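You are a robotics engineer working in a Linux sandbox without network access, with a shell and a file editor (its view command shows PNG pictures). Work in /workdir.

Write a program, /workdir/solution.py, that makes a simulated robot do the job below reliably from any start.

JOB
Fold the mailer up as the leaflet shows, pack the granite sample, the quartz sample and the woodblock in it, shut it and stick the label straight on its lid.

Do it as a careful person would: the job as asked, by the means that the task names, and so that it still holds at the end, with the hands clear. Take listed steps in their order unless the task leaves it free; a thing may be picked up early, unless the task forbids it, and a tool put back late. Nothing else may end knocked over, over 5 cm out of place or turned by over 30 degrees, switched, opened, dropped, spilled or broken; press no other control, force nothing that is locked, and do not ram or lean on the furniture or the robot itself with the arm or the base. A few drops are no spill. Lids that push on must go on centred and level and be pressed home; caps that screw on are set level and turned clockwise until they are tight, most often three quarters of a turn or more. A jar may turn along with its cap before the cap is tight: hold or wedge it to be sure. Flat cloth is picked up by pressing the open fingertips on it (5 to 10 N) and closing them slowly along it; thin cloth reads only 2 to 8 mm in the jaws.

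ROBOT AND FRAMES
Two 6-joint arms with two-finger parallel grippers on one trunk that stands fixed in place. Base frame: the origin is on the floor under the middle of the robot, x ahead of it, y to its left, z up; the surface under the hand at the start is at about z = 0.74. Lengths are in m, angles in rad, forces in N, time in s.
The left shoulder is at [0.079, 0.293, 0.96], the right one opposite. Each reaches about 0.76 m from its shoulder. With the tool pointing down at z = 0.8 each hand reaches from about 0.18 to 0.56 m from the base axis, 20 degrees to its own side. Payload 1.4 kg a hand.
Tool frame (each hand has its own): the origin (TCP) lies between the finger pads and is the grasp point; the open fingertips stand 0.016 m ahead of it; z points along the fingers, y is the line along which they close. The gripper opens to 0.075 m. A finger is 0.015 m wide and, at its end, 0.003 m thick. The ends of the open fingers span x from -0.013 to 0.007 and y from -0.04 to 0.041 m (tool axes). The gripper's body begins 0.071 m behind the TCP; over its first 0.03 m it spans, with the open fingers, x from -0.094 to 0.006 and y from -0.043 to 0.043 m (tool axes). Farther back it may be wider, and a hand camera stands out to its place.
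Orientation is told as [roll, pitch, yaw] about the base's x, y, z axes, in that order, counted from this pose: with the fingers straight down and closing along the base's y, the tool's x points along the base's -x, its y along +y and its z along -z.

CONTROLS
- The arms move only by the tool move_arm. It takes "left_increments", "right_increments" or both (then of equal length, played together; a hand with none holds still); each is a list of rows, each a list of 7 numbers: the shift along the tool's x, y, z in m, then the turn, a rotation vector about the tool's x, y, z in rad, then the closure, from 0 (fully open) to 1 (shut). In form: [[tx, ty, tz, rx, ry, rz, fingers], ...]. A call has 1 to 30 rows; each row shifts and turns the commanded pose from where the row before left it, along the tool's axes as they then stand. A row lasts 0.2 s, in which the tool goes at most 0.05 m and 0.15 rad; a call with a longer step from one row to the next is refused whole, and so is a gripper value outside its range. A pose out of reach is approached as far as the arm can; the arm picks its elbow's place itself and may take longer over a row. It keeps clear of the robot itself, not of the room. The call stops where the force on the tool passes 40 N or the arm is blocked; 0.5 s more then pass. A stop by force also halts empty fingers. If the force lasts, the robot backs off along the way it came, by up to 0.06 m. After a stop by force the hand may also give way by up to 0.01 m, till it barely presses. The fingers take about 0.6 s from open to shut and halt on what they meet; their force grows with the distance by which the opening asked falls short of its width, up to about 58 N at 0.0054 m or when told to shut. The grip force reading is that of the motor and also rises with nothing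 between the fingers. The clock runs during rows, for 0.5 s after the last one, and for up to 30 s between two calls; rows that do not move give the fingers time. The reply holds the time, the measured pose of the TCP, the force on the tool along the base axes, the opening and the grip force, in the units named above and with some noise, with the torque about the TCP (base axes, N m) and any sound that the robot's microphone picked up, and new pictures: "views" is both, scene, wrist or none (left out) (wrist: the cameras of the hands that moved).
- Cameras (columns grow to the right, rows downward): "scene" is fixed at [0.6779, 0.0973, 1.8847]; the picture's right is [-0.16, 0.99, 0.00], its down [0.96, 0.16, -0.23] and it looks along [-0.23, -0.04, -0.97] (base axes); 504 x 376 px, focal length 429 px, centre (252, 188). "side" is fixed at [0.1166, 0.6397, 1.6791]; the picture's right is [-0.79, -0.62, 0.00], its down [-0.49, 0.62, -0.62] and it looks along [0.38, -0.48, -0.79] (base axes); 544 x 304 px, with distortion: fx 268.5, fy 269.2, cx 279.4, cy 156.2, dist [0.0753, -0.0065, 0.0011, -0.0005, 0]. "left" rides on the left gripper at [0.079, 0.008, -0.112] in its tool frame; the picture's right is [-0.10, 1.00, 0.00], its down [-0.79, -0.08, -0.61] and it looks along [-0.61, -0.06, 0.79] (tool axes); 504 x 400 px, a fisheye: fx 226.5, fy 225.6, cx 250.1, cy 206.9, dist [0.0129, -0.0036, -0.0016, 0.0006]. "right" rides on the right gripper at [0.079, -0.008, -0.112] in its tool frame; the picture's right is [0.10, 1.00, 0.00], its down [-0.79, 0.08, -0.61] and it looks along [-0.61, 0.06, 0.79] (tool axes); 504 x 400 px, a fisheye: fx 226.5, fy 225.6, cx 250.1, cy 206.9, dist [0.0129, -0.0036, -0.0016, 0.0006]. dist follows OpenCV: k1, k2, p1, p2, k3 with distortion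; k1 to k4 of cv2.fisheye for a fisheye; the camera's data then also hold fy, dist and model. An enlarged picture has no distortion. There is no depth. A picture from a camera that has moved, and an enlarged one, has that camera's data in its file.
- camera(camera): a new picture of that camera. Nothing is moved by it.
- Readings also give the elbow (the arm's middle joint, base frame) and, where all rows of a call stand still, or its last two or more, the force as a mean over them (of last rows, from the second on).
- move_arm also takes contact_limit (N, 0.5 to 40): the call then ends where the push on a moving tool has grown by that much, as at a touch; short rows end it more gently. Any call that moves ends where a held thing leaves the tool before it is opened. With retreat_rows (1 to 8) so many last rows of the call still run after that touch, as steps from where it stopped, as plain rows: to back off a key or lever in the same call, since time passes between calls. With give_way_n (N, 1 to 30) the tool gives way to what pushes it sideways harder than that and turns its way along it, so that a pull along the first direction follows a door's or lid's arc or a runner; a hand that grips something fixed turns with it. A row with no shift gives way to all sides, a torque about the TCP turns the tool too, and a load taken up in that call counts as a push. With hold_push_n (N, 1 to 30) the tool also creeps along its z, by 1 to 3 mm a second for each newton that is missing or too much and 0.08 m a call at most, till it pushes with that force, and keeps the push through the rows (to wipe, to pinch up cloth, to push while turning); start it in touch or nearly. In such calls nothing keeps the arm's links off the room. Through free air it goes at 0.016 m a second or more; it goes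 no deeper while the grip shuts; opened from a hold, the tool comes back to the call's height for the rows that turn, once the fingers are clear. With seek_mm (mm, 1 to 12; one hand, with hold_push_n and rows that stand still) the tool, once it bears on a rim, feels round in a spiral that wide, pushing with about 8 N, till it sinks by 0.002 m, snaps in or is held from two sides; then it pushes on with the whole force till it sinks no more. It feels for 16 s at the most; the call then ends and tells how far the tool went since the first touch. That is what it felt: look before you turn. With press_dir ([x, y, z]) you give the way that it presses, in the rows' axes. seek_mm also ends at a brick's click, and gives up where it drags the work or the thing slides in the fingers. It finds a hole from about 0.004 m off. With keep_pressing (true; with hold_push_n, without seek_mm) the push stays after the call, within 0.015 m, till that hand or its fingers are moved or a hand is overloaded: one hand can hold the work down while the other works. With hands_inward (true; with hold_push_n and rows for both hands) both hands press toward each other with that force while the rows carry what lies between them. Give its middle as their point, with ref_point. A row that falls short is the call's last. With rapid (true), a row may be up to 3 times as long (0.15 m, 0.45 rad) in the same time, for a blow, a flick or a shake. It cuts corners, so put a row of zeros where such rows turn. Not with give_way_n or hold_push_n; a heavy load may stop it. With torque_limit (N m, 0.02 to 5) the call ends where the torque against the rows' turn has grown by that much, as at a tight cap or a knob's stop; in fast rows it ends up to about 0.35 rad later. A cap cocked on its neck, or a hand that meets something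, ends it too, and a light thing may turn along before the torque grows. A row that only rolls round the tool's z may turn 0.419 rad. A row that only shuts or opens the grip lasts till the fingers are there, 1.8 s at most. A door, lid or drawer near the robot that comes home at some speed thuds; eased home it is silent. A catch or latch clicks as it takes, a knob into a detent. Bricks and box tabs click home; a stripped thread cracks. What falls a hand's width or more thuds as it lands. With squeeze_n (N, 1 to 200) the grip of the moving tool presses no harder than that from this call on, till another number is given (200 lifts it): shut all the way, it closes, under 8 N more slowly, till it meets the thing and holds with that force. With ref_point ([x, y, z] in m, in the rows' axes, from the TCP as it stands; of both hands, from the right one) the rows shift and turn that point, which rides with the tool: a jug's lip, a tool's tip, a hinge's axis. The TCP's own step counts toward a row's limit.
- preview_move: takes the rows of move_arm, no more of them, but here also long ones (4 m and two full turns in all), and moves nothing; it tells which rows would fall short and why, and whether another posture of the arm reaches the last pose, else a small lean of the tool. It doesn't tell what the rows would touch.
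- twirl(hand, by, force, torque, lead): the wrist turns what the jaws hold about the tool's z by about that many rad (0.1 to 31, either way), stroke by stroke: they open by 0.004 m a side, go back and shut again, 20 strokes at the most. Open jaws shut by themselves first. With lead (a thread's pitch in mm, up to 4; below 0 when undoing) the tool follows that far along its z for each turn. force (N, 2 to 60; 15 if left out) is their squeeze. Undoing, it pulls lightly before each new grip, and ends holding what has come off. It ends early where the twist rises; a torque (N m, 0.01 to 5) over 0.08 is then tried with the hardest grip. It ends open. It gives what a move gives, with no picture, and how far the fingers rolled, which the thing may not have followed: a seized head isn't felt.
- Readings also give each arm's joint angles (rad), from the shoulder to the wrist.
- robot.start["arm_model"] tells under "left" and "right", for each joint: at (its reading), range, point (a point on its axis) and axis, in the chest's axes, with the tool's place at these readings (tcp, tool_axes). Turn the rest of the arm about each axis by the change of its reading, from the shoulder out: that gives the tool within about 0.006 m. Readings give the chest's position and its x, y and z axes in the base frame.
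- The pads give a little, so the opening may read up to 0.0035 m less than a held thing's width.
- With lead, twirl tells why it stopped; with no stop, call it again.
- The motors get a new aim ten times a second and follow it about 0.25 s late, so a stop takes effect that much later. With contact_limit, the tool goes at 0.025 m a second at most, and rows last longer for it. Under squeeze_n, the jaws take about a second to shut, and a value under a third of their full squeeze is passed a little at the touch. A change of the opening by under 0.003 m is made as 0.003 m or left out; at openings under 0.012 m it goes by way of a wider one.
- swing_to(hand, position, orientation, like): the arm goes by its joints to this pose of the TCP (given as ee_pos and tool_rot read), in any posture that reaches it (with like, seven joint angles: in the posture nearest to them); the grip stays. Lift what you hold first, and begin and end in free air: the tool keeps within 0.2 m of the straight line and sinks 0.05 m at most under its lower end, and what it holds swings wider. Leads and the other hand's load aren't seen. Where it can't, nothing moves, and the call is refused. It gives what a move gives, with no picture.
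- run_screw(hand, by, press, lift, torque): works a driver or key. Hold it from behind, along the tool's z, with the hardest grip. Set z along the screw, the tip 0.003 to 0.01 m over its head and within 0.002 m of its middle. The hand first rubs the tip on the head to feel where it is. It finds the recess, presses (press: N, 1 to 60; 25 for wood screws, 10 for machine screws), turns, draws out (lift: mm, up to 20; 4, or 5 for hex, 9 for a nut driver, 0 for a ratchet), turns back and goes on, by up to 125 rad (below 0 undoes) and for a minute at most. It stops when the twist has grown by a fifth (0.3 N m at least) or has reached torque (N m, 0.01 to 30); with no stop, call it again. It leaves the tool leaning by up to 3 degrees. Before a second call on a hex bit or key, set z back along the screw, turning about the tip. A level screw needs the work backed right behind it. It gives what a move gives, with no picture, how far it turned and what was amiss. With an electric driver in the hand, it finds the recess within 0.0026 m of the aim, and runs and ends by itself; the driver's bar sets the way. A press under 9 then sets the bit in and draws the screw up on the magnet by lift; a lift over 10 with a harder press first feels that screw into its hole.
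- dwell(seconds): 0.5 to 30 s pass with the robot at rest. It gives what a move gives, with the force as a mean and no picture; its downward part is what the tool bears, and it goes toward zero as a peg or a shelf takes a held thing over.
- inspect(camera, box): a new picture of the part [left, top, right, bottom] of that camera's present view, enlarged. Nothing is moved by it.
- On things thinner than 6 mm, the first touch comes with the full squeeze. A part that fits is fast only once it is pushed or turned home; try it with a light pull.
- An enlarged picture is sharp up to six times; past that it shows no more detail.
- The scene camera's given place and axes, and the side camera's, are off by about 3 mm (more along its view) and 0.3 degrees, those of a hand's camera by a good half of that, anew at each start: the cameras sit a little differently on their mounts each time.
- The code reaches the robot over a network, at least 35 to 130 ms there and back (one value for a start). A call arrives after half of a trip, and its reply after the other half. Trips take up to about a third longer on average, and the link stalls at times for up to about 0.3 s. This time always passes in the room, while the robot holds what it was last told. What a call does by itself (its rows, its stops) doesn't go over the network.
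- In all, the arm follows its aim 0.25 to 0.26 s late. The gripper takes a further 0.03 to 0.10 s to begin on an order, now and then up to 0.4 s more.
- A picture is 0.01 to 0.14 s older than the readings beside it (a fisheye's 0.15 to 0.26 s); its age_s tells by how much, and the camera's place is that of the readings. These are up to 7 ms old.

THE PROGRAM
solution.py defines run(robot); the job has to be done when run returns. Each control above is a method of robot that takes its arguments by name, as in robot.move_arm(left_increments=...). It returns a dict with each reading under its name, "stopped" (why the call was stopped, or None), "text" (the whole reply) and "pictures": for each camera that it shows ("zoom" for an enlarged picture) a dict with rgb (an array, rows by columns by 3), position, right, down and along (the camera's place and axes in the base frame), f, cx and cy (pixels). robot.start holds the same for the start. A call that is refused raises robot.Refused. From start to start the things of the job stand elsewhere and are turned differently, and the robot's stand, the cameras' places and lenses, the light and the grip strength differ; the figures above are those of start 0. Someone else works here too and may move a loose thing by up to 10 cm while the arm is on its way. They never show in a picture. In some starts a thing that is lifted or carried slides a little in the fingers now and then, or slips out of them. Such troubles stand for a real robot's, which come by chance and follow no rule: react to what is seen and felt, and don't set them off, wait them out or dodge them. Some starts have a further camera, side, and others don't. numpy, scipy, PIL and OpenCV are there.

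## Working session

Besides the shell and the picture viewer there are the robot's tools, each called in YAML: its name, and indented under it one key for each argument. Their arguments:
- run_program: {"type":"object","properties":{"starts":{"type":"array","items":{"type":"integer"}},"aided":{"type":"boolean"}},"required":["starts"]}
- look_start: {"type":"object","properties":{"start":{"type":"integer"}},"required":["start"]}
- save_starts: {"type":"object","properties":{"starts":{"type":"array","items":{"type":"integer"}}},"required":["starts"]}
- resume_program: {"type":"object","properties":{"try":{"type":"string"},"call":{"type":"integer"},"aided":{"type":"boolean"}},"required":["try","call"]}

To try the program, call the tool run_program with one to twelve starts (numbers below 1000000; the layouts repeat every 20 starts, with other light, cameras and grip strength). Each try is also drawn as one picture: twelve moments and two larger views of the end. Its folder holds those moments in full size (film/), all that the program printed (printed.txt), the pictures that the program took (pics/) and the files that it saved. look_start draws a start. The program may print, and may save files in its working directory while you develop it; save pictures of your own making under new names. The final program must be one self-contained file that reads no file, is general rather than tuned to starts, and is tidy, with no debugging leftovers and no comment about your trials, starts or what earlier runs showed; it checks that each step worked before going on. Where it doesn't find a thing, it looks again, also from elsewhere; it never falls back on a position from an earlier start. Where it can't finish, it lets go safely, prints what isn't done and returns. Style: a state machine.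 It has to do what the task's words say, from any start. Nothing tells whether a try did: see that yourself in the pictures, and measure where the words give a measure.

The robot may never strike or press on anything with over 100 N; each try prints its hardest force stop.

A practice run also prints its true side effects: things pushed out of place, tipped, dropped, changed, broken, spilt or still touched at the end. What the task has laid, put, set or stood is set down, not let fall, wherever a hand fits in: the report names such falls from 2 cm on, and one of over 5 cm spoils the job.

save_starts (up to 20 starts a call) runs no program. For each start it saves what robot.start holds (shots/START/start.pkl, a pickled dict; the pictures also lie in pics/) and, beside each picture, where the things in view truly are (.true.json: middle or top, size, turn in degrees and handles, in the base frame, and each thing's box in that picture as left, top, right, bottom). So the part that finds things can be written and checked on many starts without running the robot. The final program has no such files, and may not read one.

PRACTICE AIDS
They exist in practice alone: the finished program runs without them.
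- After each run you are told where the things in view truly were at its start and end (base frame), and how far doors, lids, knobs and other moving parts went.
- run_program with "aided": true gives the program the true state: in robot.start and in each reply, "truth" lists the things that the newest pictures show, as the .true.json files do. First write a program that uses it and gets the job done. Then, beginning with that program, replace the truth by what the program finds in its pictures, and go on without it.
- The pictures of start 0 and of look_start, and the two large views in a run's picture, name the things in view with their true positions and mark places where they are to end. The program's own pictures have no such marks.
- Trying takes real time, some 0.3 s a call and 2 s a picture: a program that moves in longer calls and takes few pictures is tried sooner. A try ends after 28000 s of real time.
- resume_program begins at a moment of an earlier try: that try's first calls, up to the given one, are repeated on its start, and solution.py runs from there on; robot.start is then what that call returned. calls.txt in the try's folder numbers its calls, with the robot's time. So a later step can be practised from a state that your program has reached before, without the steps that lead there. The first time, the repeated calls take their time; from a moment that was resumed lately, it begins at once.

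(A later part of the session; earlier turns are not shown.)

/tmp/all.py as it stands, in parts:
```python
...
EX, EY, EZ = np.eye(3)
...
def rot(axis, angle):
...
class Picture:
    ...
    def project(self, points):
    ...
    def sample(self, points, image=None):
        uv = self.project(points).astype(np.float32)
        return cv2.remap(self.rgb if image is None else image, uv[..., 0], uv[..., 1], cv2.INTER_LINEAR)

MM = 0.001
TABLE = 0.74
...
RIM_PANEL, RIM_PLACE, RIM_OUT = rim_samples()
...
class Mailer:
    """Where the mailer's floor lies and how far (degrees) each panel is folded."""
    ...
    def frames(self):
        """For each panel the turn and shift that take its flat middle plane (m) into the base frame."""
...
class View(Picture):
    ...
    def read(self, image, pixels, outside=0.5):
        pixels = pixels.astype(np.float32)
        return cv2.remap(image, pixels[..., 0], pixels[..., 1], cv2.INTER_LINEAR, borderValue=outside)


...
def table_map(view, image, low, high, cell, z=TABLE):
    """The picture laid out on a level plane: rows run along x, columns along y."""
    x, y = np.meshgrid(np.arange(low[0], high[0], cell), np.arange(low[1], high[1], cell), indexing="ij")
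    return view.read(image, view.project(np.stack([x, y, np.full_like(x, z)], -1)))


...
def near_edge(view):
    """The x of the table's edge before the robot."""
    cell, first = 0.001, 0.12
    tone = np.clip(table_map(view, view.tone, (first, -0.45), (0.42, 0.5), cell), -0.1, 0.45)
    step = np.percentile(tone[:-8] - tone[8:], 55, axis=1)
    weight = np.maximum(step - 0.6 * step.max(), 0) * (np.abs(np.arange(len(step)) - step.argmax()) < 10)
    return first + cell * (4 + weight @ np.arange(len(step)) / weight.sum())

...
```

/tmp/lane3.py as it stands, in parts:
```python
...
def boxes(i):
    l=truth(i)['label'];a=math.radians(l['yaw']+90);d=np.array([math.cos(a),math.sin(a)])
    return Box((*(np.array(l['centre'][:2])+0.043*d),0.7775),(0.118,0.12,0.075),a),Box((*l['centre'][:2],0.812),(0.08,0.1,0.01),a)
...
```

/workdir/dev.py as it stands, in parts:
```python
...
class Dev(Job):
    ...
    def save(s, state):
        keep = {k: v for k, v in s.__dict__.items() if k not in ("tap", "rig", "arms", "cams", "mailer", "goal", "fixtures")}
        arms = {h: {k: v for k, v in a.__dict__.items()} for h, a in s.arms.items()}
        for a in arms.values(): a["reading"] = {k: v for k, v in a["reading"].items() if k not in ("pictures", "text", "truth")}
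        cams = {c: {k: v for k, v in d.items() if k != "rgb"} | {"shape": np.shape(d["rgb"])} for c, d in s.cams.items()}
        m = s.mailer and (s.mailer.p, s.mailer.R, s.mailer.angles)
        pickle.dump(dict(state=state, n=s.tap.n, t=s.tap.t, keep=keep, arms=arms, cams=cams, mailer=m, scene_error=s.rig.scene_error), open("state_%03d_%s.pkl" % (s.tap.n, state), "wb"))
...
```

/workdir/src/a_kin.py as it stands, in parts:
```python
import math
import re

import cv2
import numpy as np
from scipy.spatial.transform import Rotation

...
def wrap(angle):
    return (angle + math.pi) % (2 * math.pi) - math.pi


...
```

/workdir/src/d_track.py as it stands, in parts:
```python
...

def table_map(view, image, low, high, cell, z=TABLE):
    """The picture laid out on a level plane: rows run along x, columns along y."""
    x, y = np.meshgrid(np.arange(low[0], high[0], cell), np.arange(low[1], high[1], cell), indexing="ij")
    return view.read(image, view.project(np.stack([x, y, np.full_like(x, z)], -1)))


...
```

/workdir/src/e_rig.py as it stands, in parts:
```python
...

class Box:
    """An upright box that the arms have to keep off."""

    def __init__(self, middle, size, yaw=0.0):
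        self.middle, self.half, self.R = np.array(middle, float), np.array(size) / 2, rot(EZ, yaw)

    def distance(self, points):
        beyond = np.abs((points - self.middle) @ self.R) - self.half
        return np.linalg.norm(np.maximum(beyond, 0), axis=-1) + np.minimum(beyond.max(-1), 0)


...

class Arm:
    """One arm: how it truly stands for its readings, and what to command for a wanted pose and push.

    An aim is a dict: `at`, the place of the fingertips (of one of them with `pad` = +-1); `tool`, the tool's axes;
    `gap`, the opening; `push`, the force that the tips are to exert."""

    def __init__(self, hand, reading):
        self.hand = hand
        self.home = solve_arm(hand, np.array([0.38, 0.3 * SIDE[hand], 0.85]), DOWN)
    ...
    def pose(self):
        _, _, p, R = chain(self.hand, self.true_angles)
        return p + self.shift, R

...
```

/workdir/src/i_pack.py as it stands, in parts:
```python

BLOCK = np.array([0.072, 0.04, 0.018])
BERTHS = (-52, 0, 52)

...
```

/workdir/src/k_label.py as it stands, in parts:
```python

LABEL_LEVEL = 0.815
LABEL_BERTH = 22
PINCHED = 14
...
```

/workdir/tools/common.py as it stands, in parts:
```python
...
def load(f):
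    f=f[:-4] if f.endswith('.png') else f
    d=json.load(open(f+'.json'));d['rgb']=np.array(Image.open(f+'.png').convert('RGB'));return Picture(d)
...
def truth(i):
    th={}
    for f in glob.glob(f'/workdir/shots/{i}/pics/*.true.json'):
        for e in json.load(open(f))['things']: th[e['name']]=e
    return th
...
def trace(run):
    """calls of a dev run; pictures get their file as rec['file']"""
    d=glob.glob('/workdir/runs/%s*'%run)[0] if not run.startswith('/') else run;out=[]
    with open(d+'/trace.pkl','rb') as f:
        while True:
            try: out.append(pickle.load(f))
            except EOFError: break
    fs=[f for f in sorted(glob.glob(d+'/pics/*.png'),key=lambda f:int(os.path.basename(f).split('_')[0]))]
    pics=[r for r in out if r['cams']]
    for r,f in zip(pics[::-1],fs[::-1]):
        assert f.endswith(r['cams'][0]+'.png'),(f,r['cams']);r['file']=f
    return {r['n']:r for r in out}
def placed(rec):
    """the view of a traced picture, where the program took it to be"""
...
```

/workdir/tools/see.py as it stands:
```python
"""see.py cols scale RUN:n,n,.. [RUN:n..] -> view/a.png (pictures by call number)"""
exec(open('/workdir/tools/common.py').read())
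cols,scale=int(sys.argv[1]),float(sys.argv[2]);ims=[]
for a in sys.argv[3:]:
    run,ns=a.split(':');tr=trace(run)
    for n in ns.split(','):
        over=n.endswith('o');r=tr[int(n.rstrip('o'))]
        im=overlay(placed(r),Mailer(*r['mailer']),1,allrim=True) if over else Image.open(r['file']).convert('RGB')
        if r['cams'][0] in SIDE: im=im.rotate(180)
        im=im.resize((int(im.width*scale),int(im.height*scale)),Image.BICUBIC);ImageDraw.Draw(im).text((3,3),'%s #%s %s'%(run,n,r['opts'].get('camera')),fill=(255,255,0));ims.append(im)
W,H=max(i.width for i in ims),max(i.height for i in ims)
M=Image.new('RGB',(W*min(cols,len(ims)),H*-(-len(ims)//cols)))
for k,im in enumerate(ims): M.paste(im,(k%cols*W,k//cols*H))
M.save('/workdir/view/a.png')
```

```bash
cd /workdir; python tools/see.py 6 0.66 $(for i in 1 7 10 13 16; do echo 047_start$i:33,34,35,37,47,49; done)
```

```text
(no output)
```

View /workdir/view/a.png

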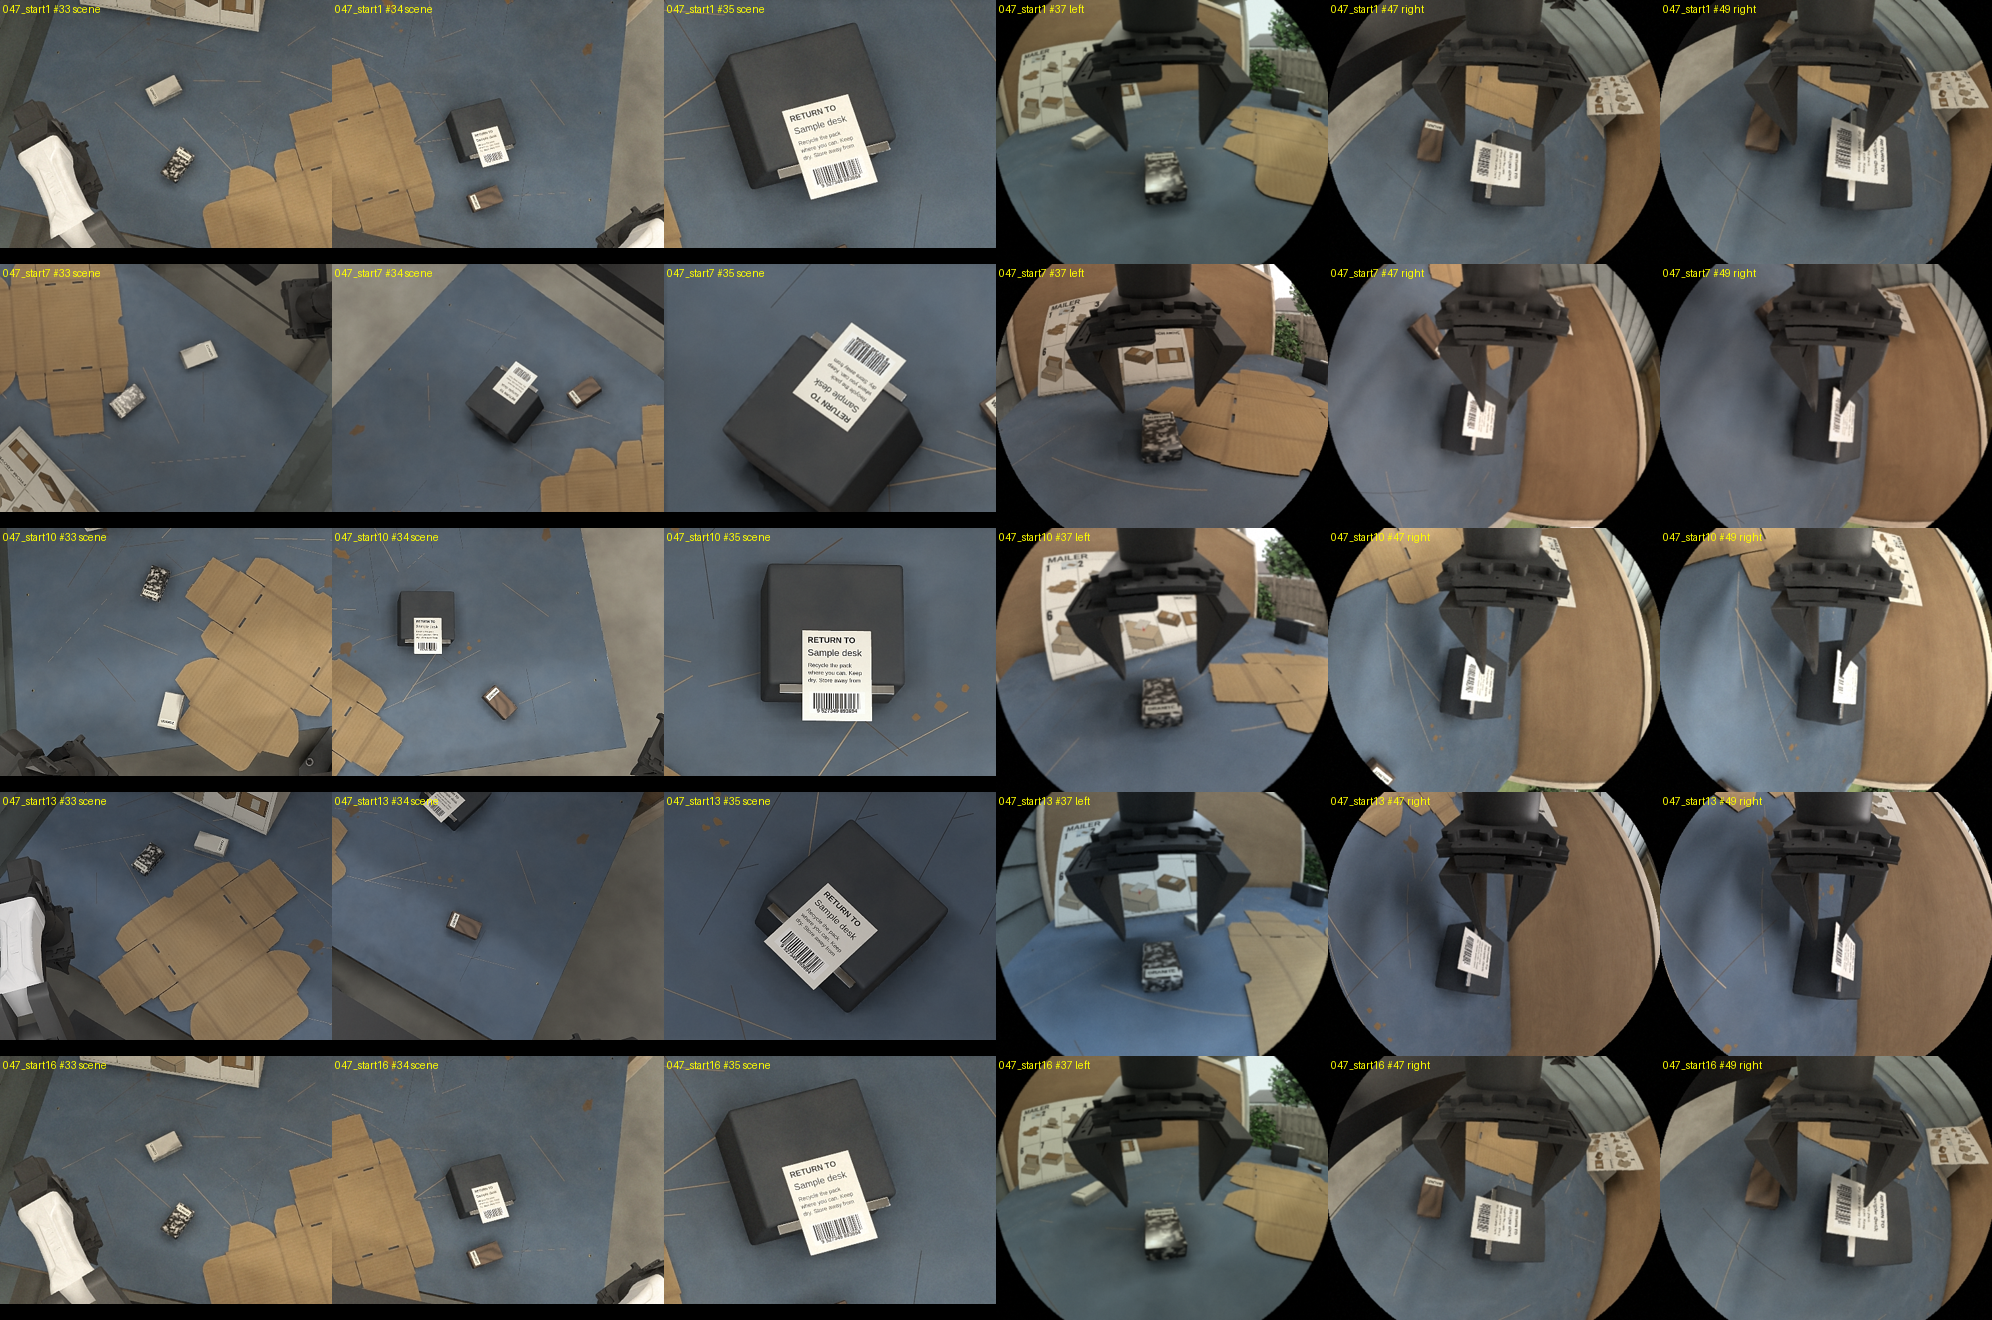

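```bash
cd /workdir; sed -i "s#d=glob.glob('/workdir/runs/%s\*'%run)\[0\]#d=sorted(glob.glob('/workdir/runs/%s*'%run),key=len)[0]#" tools/common.py; cat > /tmp/t6.py <<'E'
exec(open('/workdir/tools/common.py').read())
S=300;M=Image.new('RGB',(4*S*3//2,3*S),(255,255,255))
for k,i in enumerate([1,4,6,7,9,10,11,13,15,16,17,19]):
    v=placed(trace('047_start%d'%i)[32])
    Y,X=np.meshgrid(0.8-np.arange(S*3//2)/S,1.05-np.arange(S)/S)
    im=Image.fromarray(v.sample(np.stack([X,Y,np.full_like(X,0.74)],-1)));d=ImageDraw.Draw(im,'RGBA')
    for x in (0.2,0.4,0.6,0.8): d.line([0,(1.05-x)*S,im.width,(1.05-x)*S],fill=(255,255,0,70))
    for y in (-.6,-0.4,-0.2,0,0.2,0.4,.6): d.line([(0.8-y)*S,0,(0.8-y)*S,S],fill=(255,255,0,70))
    d.text((3,3),'%d %s'%(i,np.round(v.position,2)),fill=(0,255,0))
    M.paste(im,(k%4*im.width,k//4*S))
M.save('/workdir/view/a.png')
E
python /tmp/t6.py
```

```text
(no output)
```

View /workdir/view/a.png

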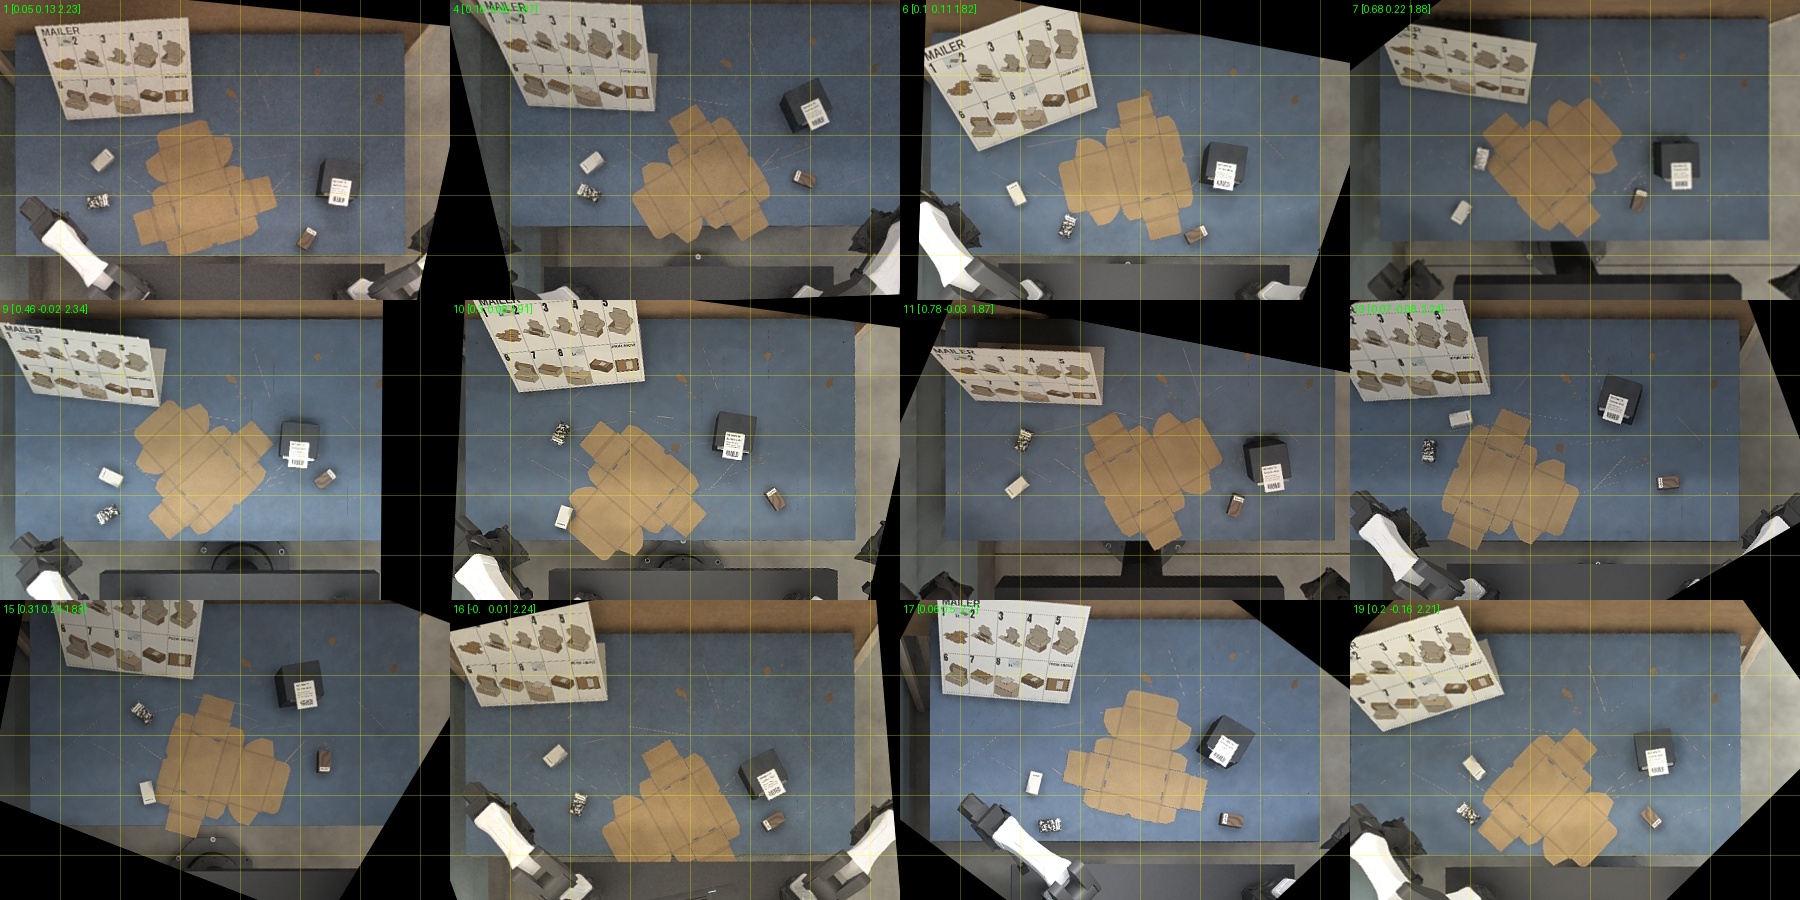

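```bash
cd /workdir; cat > /tmp/t7.py <<'E'
exec(open('/workdir/tools/common.py').read())
for i in [1,4,6,7,9,10,11,13,15,16,17,19]:
    tr=trace('047_start%d'%i);T=truth(i);out=[]
    for n in (32,35,37,43,47):
        v=placed(tr[n]);g=cv2.GaussianBlur(v.rgb.astype(np.float32),(0,0),.9).mean(-1);s=''
        def pts(e,k=.8,z=None,off=0):
            R=rot(EZ,math.radians(e['yaw']));a=np.random.uniform(-k/2,k/2,(1,300,3))*[e['size'][0],e['size'][1],0]+[0,off,0]
            return v.project(a@R.T+[*e['centre'][:2],z or 0.758])
        names={32:('granite sample','quartz sample','woodblock'),37:('granite sample',),43:('woodblock',)}.get(n,())
        for nm in names:
            t=v.read(v.tone,pts(T[nm]));s+=' %s %.2f %.2f'%(nm[0],np.percentile(t,10),np.median(t))
        if n in(32,35,47):
            tb=np.median(g[np.abs(v.tone)<0.15])
            p=pts(T['label'],.95,.815);f=pts(T['label'],.5,.815,.072)
            s+=' L %.1f/%.1f F %.2f t%.2f'%(np.percentile(v.read(g,p),20)/tb,np.percentile(v.read(g,p),80)/tb,np.median(v.read(g,f))/tb,np.median(v.read(v.tone,f)))
        if n==32:
            t=table_map(v,v.tone,(0.32,-.45),(.8,.55),.004);s+=' tab %.2f %.2f'%tuple(np.percentile(t[t<.22],(2,90)))
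        out.append(s)
    print(i,' |'.join(out))
E
python /tmp/t7.py
```

```text
1  g 0.38 0.41 q 0.45 0.46 w 0.42 0.71 L 2.3/2.6 F 0.80 t0.22 tab -0.04 0.07 | L 2.2/2.7 F 0.78 t0.21 | g 0.40 0.45 | w 0.46 0.67 | L 2.0/2.7 F 0.88 t0.24
4  g 0.43 0.45 q 0.47 0.48 w 0.44 0.75 L 2.0/2.2 F 0.64 t0.23 tab -0.04 0.08 | L 2.1/2.5 F 0.68 t0.22 | g 0.42 0.45 | w 0.46 0.79 | L 1.7/2.3 F 0.67 t0.24
6  g 0.39 0.44 q 0.44 0.45 w 0.41 0.71 L 2.0/2.3 F 0.70 t0.25 tab -0.04 0.07 | L 2.1/2.7 F 0.71 t0.23 | g 0.42 0.45 | w 0.50 0.77 | L 1.6/2.2 F 0.72 t0.24
7  g 0.40 0.42 q 0.41 0.44 w 0.42 0.63 L 2.2/2.5 F 0.78 t0.23 tab -0.05 0.07 | L 1.8/2.4 F 0.69 t0.25 | g 0.48 0.54 | w 0.47 0.67 | L 1.7/2.3 F 0.74 t0.26
9  g 0.37 0.41 q 0.41 0.43 w 0.43 0.66 L 2.1/2.3 F 0.75 t0.24 tab -0.04 0.05 | L 2.1/2.7 F 0.75 t0.25 | g 0.46 0.48 | w 0.45 0.70 | L 1.7/2.0 F 0.68 t0.26
10  g 0.42 0.45 q 0.38 0.43 w 0.37 0.74 L 1.9/2.3 F 0.70 t0.25 tab -0.03 0.06 | L 1.7/2.4 F 0.68 t0.24 | g 0.50 0.54 | w 0.48 0.70 | L 1.7/2.2 F 0.68 t0.25
11  g 0.41 0.46 q 0.43 0.46 w 0.43 0.70 L 2.1/2.4 F 0.74 t0.25 tab -0.03 0.07 | L 1.9/2.5 F 0.68 t0.29 | g 0.49 0.52 | w 0.46 0.66 | L 1.8/2.2 F 0.68 t0.24
13  g 0.41 0.44 q 0.45 0.47 w 0.49 0.72 L 1.9/2.3 F 0.64 t0.23 tab -0.05 0.04 | L 1.9/2.5 F 0.66 t0.24 | g 0.51 0.53 | w 0.44 0.72 | L 2.0/2.4 F 0.69 t0.25
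15  g 0.43 0.46 q 0.43 0.44 w 0.44 0.77 L 2.0/2.4 F 0.64 t0.22 tab -0.06 0.03 | L 2.0/2.4 F 0.62 t0.25 | g 0.49 0.52 | w 0.49 0.75 | L 1.8/2.4 F 0.65 t0.22
16  g 0.39 0.44 q 0.45 0.47 w 0.38 0.70 L 2.1/2.5 F 0.76 t0.23 tab -0.06 0.05 | L 2.0/2.5 F 0.74 t0.26 | g 0.41 0.46 | w 0.42 0.76 | L 1.7/2.3 F 0.74 t0.24
17  g 0.41 0.43 q 0.43 0.46 w 0.45 0.76 L 1.9/2.1 F 0.71 t0.22 tab -0.04 0.06 | L 1.8/2.4 F 0.70 t0.24 | g 0.43 0.45 | w 0.45 0.72 | L 1.7/2.1 F 0.70 t0.22
19  g 0.40 0.45 q 0.47 0.50 w 0.37 0.70 L 2.0/2.2 F 0.70 t0.24 tab -0.08 0.07 | L 1.9/2.3 F 0.68 t0.26 | g 0.44 0.46 | w 0.46 0.76 | L 1.4/2.2 F 0.69 t0.21
```

```bash
cd /workdir; cat > src/d_u_things.py <<'E'


BLOCK = np.array([0.072, 0.04, 0.018])
LABEL = np.array([0.08, 0.06, 0.0])
FEEDER = np.array([0.118, 0.12, 0.075])
LABEL_LEVEL = TABLE + FEEDER[2]
CELL, LOW, HIGH = 0.004, np.array([0.0, -0.8]), np.array([1.0, 0.9])


def ahead_of(pose):
    """The direction of a pose on the table, which is x, y and the heading (rad) of the thing's length."""
    return np.array([math.cos(pose[2]), math.sin(pose[2]), 0])


class Box:
    """An upright box."""

    def __init__(self, pose, size, foot=TABLE):
        self.half, self.R = np.array(size) / 2, rot(EZ, pose[2])
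        self.middle = np.array([pose[0], pose[1], foot + self.half[2]])

    @property
    def corners(self):
        return self.middle + (np.array(list(itertools.product((-1, 1), repeat=3))) * self.half) @ self.R.T

    def distance(self, points):
        beyond = np.abs((points - self.middle) @ self.R) - self.half
        return np.linalg.norm(np.maximum(beyond, 0), axis=-1) + np.minimum(beyond.max(-1), 0)


def feeder_boxes(label):
    """The feeder's body, and the label that stands out from it."""
    return [Box(label + 0.043 * ahead_of(label), FEEDER), Box(label, (0.08, 0.1, 0.006), LABEL_LEVEL - 0.005)]


def paint(image, pixels, value):
    """Fills the convex hull of these pixels."""
    hull = cv2.convexHull(np.round(np.clip(pixels, -2000, 4000) * 16).astype(np.int32))
    return cv2.fillConvexPoly(image, hull, value, cv2.LINE_AA, 4)


def strangeness(view, mailer, boxes):
    """For each pixel: 1 where it is not table, -1 where it is, and 0 on the mailer and the boxes."""
    known = np.zeros(view.tone.shape, np.uint8)
    for number, (R, p) in enumerate(mailer.frames().values()):
        paint(known, view.project(p + RIM_PLACE[RIM_PANEL == number] @ R[:, :2].T * MM), 1)
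    for box in boxes:
        paint(known, view.project(box.corners), 1)
    return np.clip((view.tone - 0.22) / 0.12, -1, 1) * (1 - cv2.dilate(known, np.ones((3, 3))))


def whiteness(view):
    """For each pixel: 1 where it is white, -1 where it is as dark as the table."""
    grey = cv2.GaussianBlur(view.rgb.astype(np.float32), (0, 0), 0.7).mean(-1)
    level = grey / np.median(grey[view.tone < 0.15]) if (view.tone < 0.15).any() else 0 * grey
    return np.where(view.tone < 0.7, np.clip((level - 1.5) / 0.4, -1, 1), -1).astype(np.float32)


def best_places(layers, stencils, turns):
    """For each cell of the table's map, how well the stencils fit their layers there at best, and at what turn."""
    offsets = np.stack(np.meshgrid(*[np.arange(-32, 33) * CELL] * 2, indexing="ij"), -1)
    scores = np.array([sum(cv2.filter2D(layer, -1, stencil.astype(np.float32))
                           for layer, stencil in zip(layers, stencils(offsets @ rot(EZ, turn)[:2, :2]))) for turn in turns])
    return scores.max(0), turns[scores.argmax(0)]


def patch(offsets, size, hole=(0, 0)):
    """A rectangle's stencil, which takes the mean."""
    inside = (np.abs(offsets) <= np.array(size[:2]) / 2).all(-1) & ~(np.abs(offsets) < np.array(hole[:2]) / 2).all(-1)
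    return inside / inside.sum()


def peak(score, turn):
    i, j = np.unravel_index(score.argmax(), score.shape)
    return np.array([*(LOW + np.array([i, j]) * CELL), turn[i, j]])


def fit_box(view, evidence, guess, size, foot=TABLE):
    """Lays a box's outline on the evidence (1 for it, -1 against). Returns its pose and how well it stands out."""
    def covered(pose, size=size):
        return paint(np.zeros(evidence.shape, np.uint8), view.project(Box(pose, size, foot).corners), 255)

    steps = np.array([[0, 0, 0], [0.006, 0, 0], [0, 0.006, 0], [0, 0, 0.15]])
    for _ in range(2):
        guess = minimize(lambda pose: -np.vdot(covered(pose), evidence) / 255, guess, method="Nelder-Mead",
                         options=dict(initial_simplex=guess + steps, xatol=0.002, fatol=0.5, maxfev=120)).x
    inside, around = covered(guess) > 127, covered(guess, size + (0.024, 0.024, 0)) > 127
    if not inside.any():
        return guess, 0.0
    return guess, (evidence[inside].mean() - evidence[around & ~inside].sum() / max((around & ~inside).sum(), 1)) / 2


def search_label(view):
    """The white label on its dark feeder, roughly."""
    white = whiteness(view)
    layers = [table_map(view, image, LOW, HIGH, CELL, LABEL_LEVEL, -1)
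              for image in (white, np.where((view.tone > 0.13) & (view.tone < 0.36) & (white < -0.99), 1, -1).astype(np.float32))]
    score, turn = best_places(layers, lambda o: (patch(o, LABEL), patch(o - (0.07, 0), (0.05, 0.11))), np.radians(np.arange(0, 360, 8)))
    return peak(score, turn) if score.max() > 1.0 else None


def fit_label(view, guess):
    """The label's pose and how well it stands out; its print is painted over first."""
    width = np.linalg.norm(np.subtract(*view.project(np.r_[guess[:2], LABEL_LEVEL] + [(0, 0, 0), (0.008, 0, 0)])))
    white = cv2.morphologyEx(whiteness(view), cv2.MORPH_CLOSE, disc(width / 2))
    return fit_box(view, white, guess, LABEL, LABEL_LEVEL)


def disc(radius):
    return cv2.getStructuringElement(cv2.MORPH_ELLIPSE, (2 * round(radius) + 1,) * 2)


def bulky(layer):
    """The cells of a map that belong to things much larger than a sample."""
    strange = (layer > 0.1).astype(np.uint8)
    return cv2.dilate(cv2.morphologyEx(strange, cv2.MORPH_OPEN, disc(0.044 / CELL)), disc(0.024 / CELL)) * strange > 0


def search_blocks(view, evidence, count):
    """The poses of up to so many samples on the table."""
    layer = table_map(view, evidence, LOW, HIGH, CELL, TABLE + BLOCK[2] / 2)
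    layer[bulky(layer)] = 0
    score, turn = best_places([layer], lambda o: [patch(o, BLOCK) - patch(o, BLOCK + 0.032, BLOCK + 0.012)],
                              np.radians(np.arange(0, 180, 12)))
    found = []
    while len(found) < count and score.max() > 1.2:
        found.append(fit_box(view, evidence, peak(score, turn), BLOCK)[0])
        paint(score, (Box(found[-1], BLOCK + 0.03).corners[:, 1::-1] - LOW[::-1]) / CELL, 0)
    return found


class Ground:
    """A map of the table that tells how far a place is from the cells marked on it."""

    def __init__(self, marked, outlines=()):
        marked = marked.astype(np.uint8) * 255
        for points in outlines:
            paint(marked, (points[:, 1::-1] - LOW[::-1]) / CELL, 255)
        away = [cv2.distanceTransform(cells.astype(np.uint8), cv2.DIST_L2, 5) for cells in (marked < 128, marked >= 128)]
        self.distances = (away[0] - away[1]) * CELL

    def room(self, points):
        cells = np.round((np.asarray(points)[..., :2] - LOW) / CELL).astype(int)
        cells = np.clip(cells, 0, np.array(self.distances.shape) - 1)
        return self.distances[cells[..., 0], cells[..., 1]]
E
python - <<'E'
import re
s=open('/workdir/src/a_kin.py').read()
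s=s.replace("import math\nimport re\n","import itertools\nimport math\nimport re\n").replace("from scipy.spatial.transform","from scipy.optimize import minimize\nfrom scipy.spatial.transform")
open('/workdir/src/a_kin.py','w').write(s)
s=open('/workdir/src/d_track.py').read()
s=s.replace("def table_map(view, image, low, high, cell, z=TABLE):","def table_map(view, image, low, high, cell, z=TABLE, outside=0.5):").replace("np.full_like(x, z)], -1)))","np.full_like(x, z)], -1)), outside)")
open('/workdir/src/d_track.py','w').write(s)
s=open('/workdir/src/e_rig.py').read()
i,j=s.index("class Box:"),s.index("class Arm:")
s=s[:i].rstrip()+"\nTRUNK = Box((0, 0, 0), (0.28, 0.8, 0.07), 0.83)\n\n\n"+s[j:]
open('/workdir/src/e_rig.py','w').write(s)
s=open('/workdir/src/i_pack.py').read()
s=s.replace("BLOCK = np.array([0.072, 0.04, 0.018])\n","")
open('/workdir/src/i_pack.py','w').write(s)
s=open('/workdir/src/k_label.py').read()
s=s.replace("LABEL_LEVEL = 0.815\n","")
open('/workdir/src/k_label.py','w').write(s)
E
cat > /tmp/t8.py <<'E'
exec(open('/workdir/tools/common.py').read())
import time
def tp(e): return np.r_[e['centre'][:2],math.radians(e['yaw']+90)]
def err(p,t,sym=False):
    d=p-t;a=wrap(d[2]*2)/2 if sym else wrap(d[2]);return '%4.1f %4.1f %4.1f°'%(d[0]*1000,d[1]*1000,math.degrees(a))
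for i in [1,4,6,7,9,10,11,13,15,16,17,19]:
    tr=trace('047_start%d'%i);T=truth(i);v=placed(tr[32]);m=Mailer(*tr[32]['mailer']);t0=time.time()
    l=search_label(v);z=placed(tr[35]);l2,q=fit_label(z,l);s='%2d L %s q%.2f'%(i,err(l2,tp(T['label'])),q)
    for n in (47,49): l3,q=fit_label(placed(tr[n]),l2);s+=' h[%s q%.2f]'%(err(l3,l2),q)
    ev=strangeness(v,m,feeder_boxes(l2));B=search_blocks(v,ev,5);s+=' n=%d %.1fs\n    '%(len(B),time.time()-t0)
    for nm,n in (('granite sample',37),('quartz sample',40),('woodblock',43)):
        t=tp(T[nm]);b=min(B,key=lambda b:np.linalg.norm(b[:2]-t[:2]));s+=' %s %s q%.2f'%(nm[0],err(b,t,1),fit_box(v,ev,b,BLOCK)[1])
        if n in tr and tr[n]['cams']:
            h=placed(tr[n]);b2,q=fit_box(h,strangeness(h,m,feeder_boxes(l2)),b,BLOCK);s+=' h[%s q%.2f]'%(err(b2,t,1),q)
    print(s)
E
python /tmp/t8.py
```

```text
 1 L  0.1 -0.4  0.1° q0.97 h[-4.1 -3.2 -0.5° q0.84] h[-6.2 -3.3  0.2° q0.83] n=4 0.8s
     g -0.7  0.3  0.5° q0.82 h[-2.0  3.8  0.4° q0.89] q  0.1  0.8 -0.2° q0.88 h[ 1.8  0.1 -0.1° q0.92] w -0.0 -0.6  0.1° q0.89 h[-2.4 -1.6 -0.6° q0.94]
 4 L  0.9 -0.8  0.4° q0.99 h[ 0.7 -3.9 -0.2° q0.88] h[ 1.6  0.3  0.1° q0.83] n=3 0.8s
     g  0.3  1.0 -0.0° q0.85 h[-0.6  3.2  0.4° q0.85] q  1.1  0.5 -0.6° q0.90 h[-1.4  4.7 -0.6° q0.92] w  1.8 -1.7 -0.1° q0.90 h[-0.6 -1.5  0.1° q0.95]
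 6 L -288.0 850.0 120.0° q0.00 h[ 0.0  0.0  0.0° q0.00] h[ 0.0  0.0  0.0° q0.00] n=3 0.7s
     g  4.1 -0.5  0.6° q0.80 h[ 8.1 -2.4 -0.2° q0.83] q  4.7  0.0 -0.5° q0.90 h[ 2.6  3.4 -0.2° q0.94] w  0.4 -0.5 -0.7° q0.88 h[-2.6 -0.4 -0.8° q0.93]
 7 L  1.0  2.1 -0.4° q0.97 h[-3.7 -4.7  0.2° q0.81] h[-3.4 -5.1 -0.4° q0.82] n=3 0.7s
     g  0.6  0.7  4.3° q0.70 h[ 2.9  1.2  0.4° q0.75] q -1.5  2.9 -0.0° q0.85 h[-0.7  0.7 -0.1° q0.94] w  0.3  0.7 -0.7° q0.84 h[ 0.3  0.4  0.3° q0.90]
 9 L  0.2  1.1  0.1° q0.92 h[-1.3 -3.4  1.1° q0.74] h[-2.0 -4.4 -0.5° q0.79] n=3 0.7s
     g -1.4  3.2  1.1° q0.78 h[-0.7 -1.3  0.9° q0.85] q  0.3  1.8  0.4° q0.88 h[ 0.4  2.2  0.1° q0.97] w -0.0  1.0 -0.3° q0.90 h[-0.9 -0.3  0.1° q0.94]
10 L  2.3 -0.1 -0.6° q0.96 h[-0.4 -1.8  0.1° q0.85] h[ 1.9 -3.9 -0.1° q0.79] n=4 0.7s
     g  1.1  0.9 -0.4° q0.86 h[ 5.7  0.2 -0.0° q0.89] q  0.6 -1.1  0.3° q0.72 h[ 0.5  1.6  0.5° q0.69] w  2.5 -1.6 -0.5° q0.92 h[ 0.1 -1.1 -0.1° q0.95]
11 L  0.5 -0.3 -0.3° q0.95 h[-0.8 -4.4 -0.4° q0.84] h[ 0.3 -2.4  0.3° q0.83] n=3 0.7s
     g -0.2  1.9 -1.4° q0.83 h[ 4.4 -0.7 -0.4° q0.85] q  0.4  1.6  0.7° q0.88 h[ 0.2  2.5  0.0° q0.91] w -0.6 -0.0  0.5° q0.89 h[-0.1 -1.5  0.2° q0.95]
13 L -420.0 729.0 145.0° q0.00 h[ 0.0  0.0  0.0° q0.00] h[ 0.0  0.0  0.0° q0.00] n=5 0.7s
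     g  1.9  3.1 -0.7° q0.77 h[ 5.5  1.7  0.2° q0.89] q  1.4  2.9 -1.0° q0.83 h[ 4.1  3.5 -0.5° q0.88] w  0.8  1.8  0.4° q0.90 h[-2.1 -3.3  0.0° q0.92]
15 L  1.2  2.1 -0.1° q0.99 h[-0.4 -4.5 -0.6° q0.86] h[-0.4 -5.1 -0.2° q0.83] n=3 0.7s
     g  3.3  1.8 -0.9° q0.84 h[ 4.5  1.5  1.1° q0.81] q  0.8  2.4 -0.7° q0.81 h[-0.4  2.1 -0.2° q0.83] w  3.3  1.0 -2.0° q0.87 h[ 1.7  0.1 -0.7° q0.95]
16 L  3.7  0.2  0.2° q0.96 h[ 0.1 -3.9  0.1° q0.92] h[-0.8 -3.6 -0.4° q0.74] n=3 0.7s
     g  1.9  0.8  2.5° q0.83 h[ 1.9  1.7  1.3° q0.88] q  1.4  2.0 -0.2° q0.89 h[ 0.6  3.5  0.2° q0.91] w  3.6 -0.4  0.7° q0.91 h[ 0.3 -2.7  0.3° q0.94]
17 L -1.0  0.0  0.3° q0.98 h[-0.0 -1.8  0.2° q0.83] h[ 0.7 -3.4  0.4° q0.78] n=5 0.7s
     g -0.4 -0.5 -0.5° q0.82 h[-2.2 -6.2 -0.7° q0.78] q  2.0  0.8  0.2° q0.90 h[-0.6  2.3  0.5° q0.91] w -0.3 -0.9  1.8° q0.87 h[-3.6 -0.3  0.3° q0.94]
19 L -273.0 930.0 127.0° q0.00 h[ 0.0  0.0  0.0° q0.00] h[ 0.0  0.0  0.0° q0.00] n=3 0.7s
     g  1.8  1.6  2.7° q0.81 h[ 0.4  2.0  0.9° q0.88] q  1.2  1.1  0.5° q0.89 h[ 0.4  0.6  0.7° q0.95] w  1.2 -1.6 -0.4° q0.92 h[-1.5 -2.4 -0.3° q0.93]
```

```bash
cd /workdir; python - <<'E'
s=open('/workdir/src/d_u_things.py').read()
i,j=s.index("def search_label"),s.index("def fit_label")
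s=s[:i]+'''def search_label(view):
    """The white label on its dark feeder, which stands free on the table; roughly, or None."""
    white = whiteness(view)
    dark, table = (view.tone > 0.13) & (view.tone < 0.36) & (white < -0.99), view.tone < 0.13
    layers = [table_map(view, image.astype(np.float32), LOW, HIGH, CELL, LABEL_LEVEL, 0) for image in (white, dark, table)]
    score, turn = best_places(layers, lambda o: (patch(o, LABEL), patch(o - (0.07, 0), (0.05, 0.11)),
                                                 2 * patch(o - (0.025, 0), (0.2, 0.2), (0.18, 0.17))),
                              np.radians(np.arange(0, 360, 8)))
    return peak(score, turn) if score.max() > 2.4 else None


'''+s[j:]
s=s.replace('''def search_blocks(view, evidence, count):
    """The poses of up to so many samples on the table."""''','''def search_blocks(view, evidence, edge, count):
    """The poses of up to so many samples on the table."""''').replace('''    found = []
    while''','''    score[:round((edge - LOW[0]) / CELL)], found = 0, []
    while''')
open('/workdir/src/d_u_things.py','w').write(s)
E
cat > /tmp/t8.py <<'E'
exec(open('/workdir/tools/common.py').read())
def tp(e): return np.r_[e['centre'][:2],math.radians(e['yaw']+90)]
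_p=peak
def peak(s,t):
    global SC;SC.append(round(float(s.max()),2));return _p(s,t)
for i in [1,4,6,7,9,10,11,13,15,16,17,19]:
    SC=[];tr=trace('047_start%d'%i);T=truth(i);v=placed(tr[32]);m=Mailer(*tr[32]['mailer'])
    l=search_label(v);l2,q=fit_label(v,l);ev=strangeness(v,m,feeder_boxes(l2));B=search_blocks(v,ev,near_edge(v),5)
    print(i,(l2-tp(T['label']))*[1000,1000,57],round(q,2),SC,[(b[:2].round(2),round(float(fit_box(v,ev,b,BLOCK)[1]),2)) for b in B[3:]],round(near_edge(v),3))
E
python /tmp/t8.py
```

```text
1 [  0.1619  -0.3955 357.7278] 0.93 [3.91, 1.93, 1.92, 1.9, 1.3] [(array([0.32, 0.67]), 0.19)] 0.197
4 [ 0.9671 -0.8746  0.4186] 0.91 [3.75, 1.96, 1.92, 1.88] [] 0.297
6 [ -0.6531  -0.4159 357.8906] 0.93 [3.79, 1.92, 1.92, 1.81] [] 0.198
7 [ 0.5532  2.1769 -0.6938] 0.88 [3.94, 1.89, 1.88, 1.62] [] 0.249
9 [ -0.0107   1.3449 356.5975] 0.86 [3.56, 1.95, 1.95, 1.84] [] 0.247
10 [  2.1389  -0.5729 357.5868] 0.91 [3.73, 1.98, 1.95, 1.6, 1.23] [(array([1.02, 0.11]), 0.07)] 0.25
11 [ 0.1665 -0.34   -0.1274] 0.88 [3.64, 1.95, 1.94, 1.93] [] 0.249
13 [  1.6082   2.5999 357.7576] 0.88 [3.81, 1.96, 1.86, 1.83, 1.43, 1.33] [(array([ 1.02, -0.44]), 0.0), (array([ 1.03, -0.22]), 0.01)] 0.247
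15 [1.079  2.0864 0.1795] 0.94 [3.87, 1.95, 1.93, 1.74] [] 0.3
16 [3.3691 0.2506 0.1622] 0.94 [3.91, 1.97, 1.92, 1.88] [] 0.201
17 [ -1.0108   0.0267 358.0798] 0.89 [3.81, 1.97, 1.97, 1.87, 1.44, 1.44] [(array([0.33, 0.52]), 0.09), (array([0.33, 0.52]), 0.09)] 0.246
19 [ 1.9021 -0.7192  0.1032] 0.91 [3.88, 1.96, 1.91, 1.88] [] 0.199
```

```bash
cd /workdir; cat > /tmp/t9.py <<'E'
exec(open('/workdir/tools/common.py').read())
P=pickle.load(open('/tmp/pts.pkl','rb'))
groups={'front':('front_wall',),'early':('ears','sides'),'late':('back_wall','first_side','second_side','wings','tuck','shut')}
for g,names in groups.items():
    pts=np.concatenate([v for k,v in P.items() if k[0] in names and len(v)])*1000
    for lim in (24,80,92):
        q=pts[pts[:,2]<lim];print(g,lim,end=': ')
        for v in range(-220,200,20):
            s=q[(q[:,1]>=v)&(q[:,1]<v+20)]
            if len(s): print('%d:%d/%d'%(v,s[:,0].min(),s[:,0].max()),end=' ')
        print()
E
python /tmp/t9.py
```

```text
front 24: -160:-1/49 -140:-1/48 -120:20/47 -80:26/45 -60:25/45 20:-31/2 40:-15/-1 
front 80: -200:-50/51 -180:-52/50 -160:-52/54 -140:-53/57 -120:-53/71 -100:-43/67 -80:-43/199 -60:-44/180 -40:-151/80 -20:-158/80 0:-165/82 20:-56/3 40:-79/9 60:-87/7 80:-73/0 100:-29/-29 
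front 92: -200:-50/51 -180:-52/51 -160:-52/60 -140:-53/76 -120:-53/120 -100:-54/76 -80:-54/199 -60:-53/202 -40:-151/206 -20:-158/89 0:-165/89 20:-71/3 40:-79/15 60:-87/11 80:-73/12 100:-29/7 
early 24: -100:-142/142 -80:-147/147 -60:-147/147 -40:-142/142 -20:-257/257 0:-259/259 20:-183/183 40:-173/173 60:-174/174 80:-177/177 100:-121/121 
early 80: -220:-113/113 -200:-144/144 -180:-154/154 -160:-176/176 -140:-189/189 -120:-184/184 -100:-192/192 -80:-193/193 -60:-189/189 -40:-280/280 -20:-283/283 0:-290/290 20:-296/296 40:-300/300 60:-305/305 80:-205/205 100:-209/209 120:-212/212 
early 92: -220:-113/113 -200:-162/162 -180:-182/182 -160:-200/200 -140:-258/258 -120:-216/216 -100:-220/220 -80:-202/202 -60:-202/202 -40:-280/280 -20:-283/283 0:-290/290 20:-297/297 40:-304/304 60:-307/307 80:-212/212 100:-214/214 120:-217/217 140:-219/219 
late 24: -40:-120/120 -20:-119/119 
late 80: -160:-118/134 -140:-45/132 -120:118/137 -100:35/55 -80:36/50 -60:-142/142 -40:-140/140 -20:-134/136 0:-131/131 20:-22/124 40:4/120 60:102/122 80:80/140 100:81/140 120:82/136 
late 92: -180:-118/118 -160:-118/134 -140:-61/144 -120:-50/147 -100:33/64 -80:35/71 -60:-144/144 -40:-206/206 -20:-278/278 0:-275/275 20:-22/129 40:-19/129 60:-16/133 80:75/149 100:78/145 120:79/145 
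```

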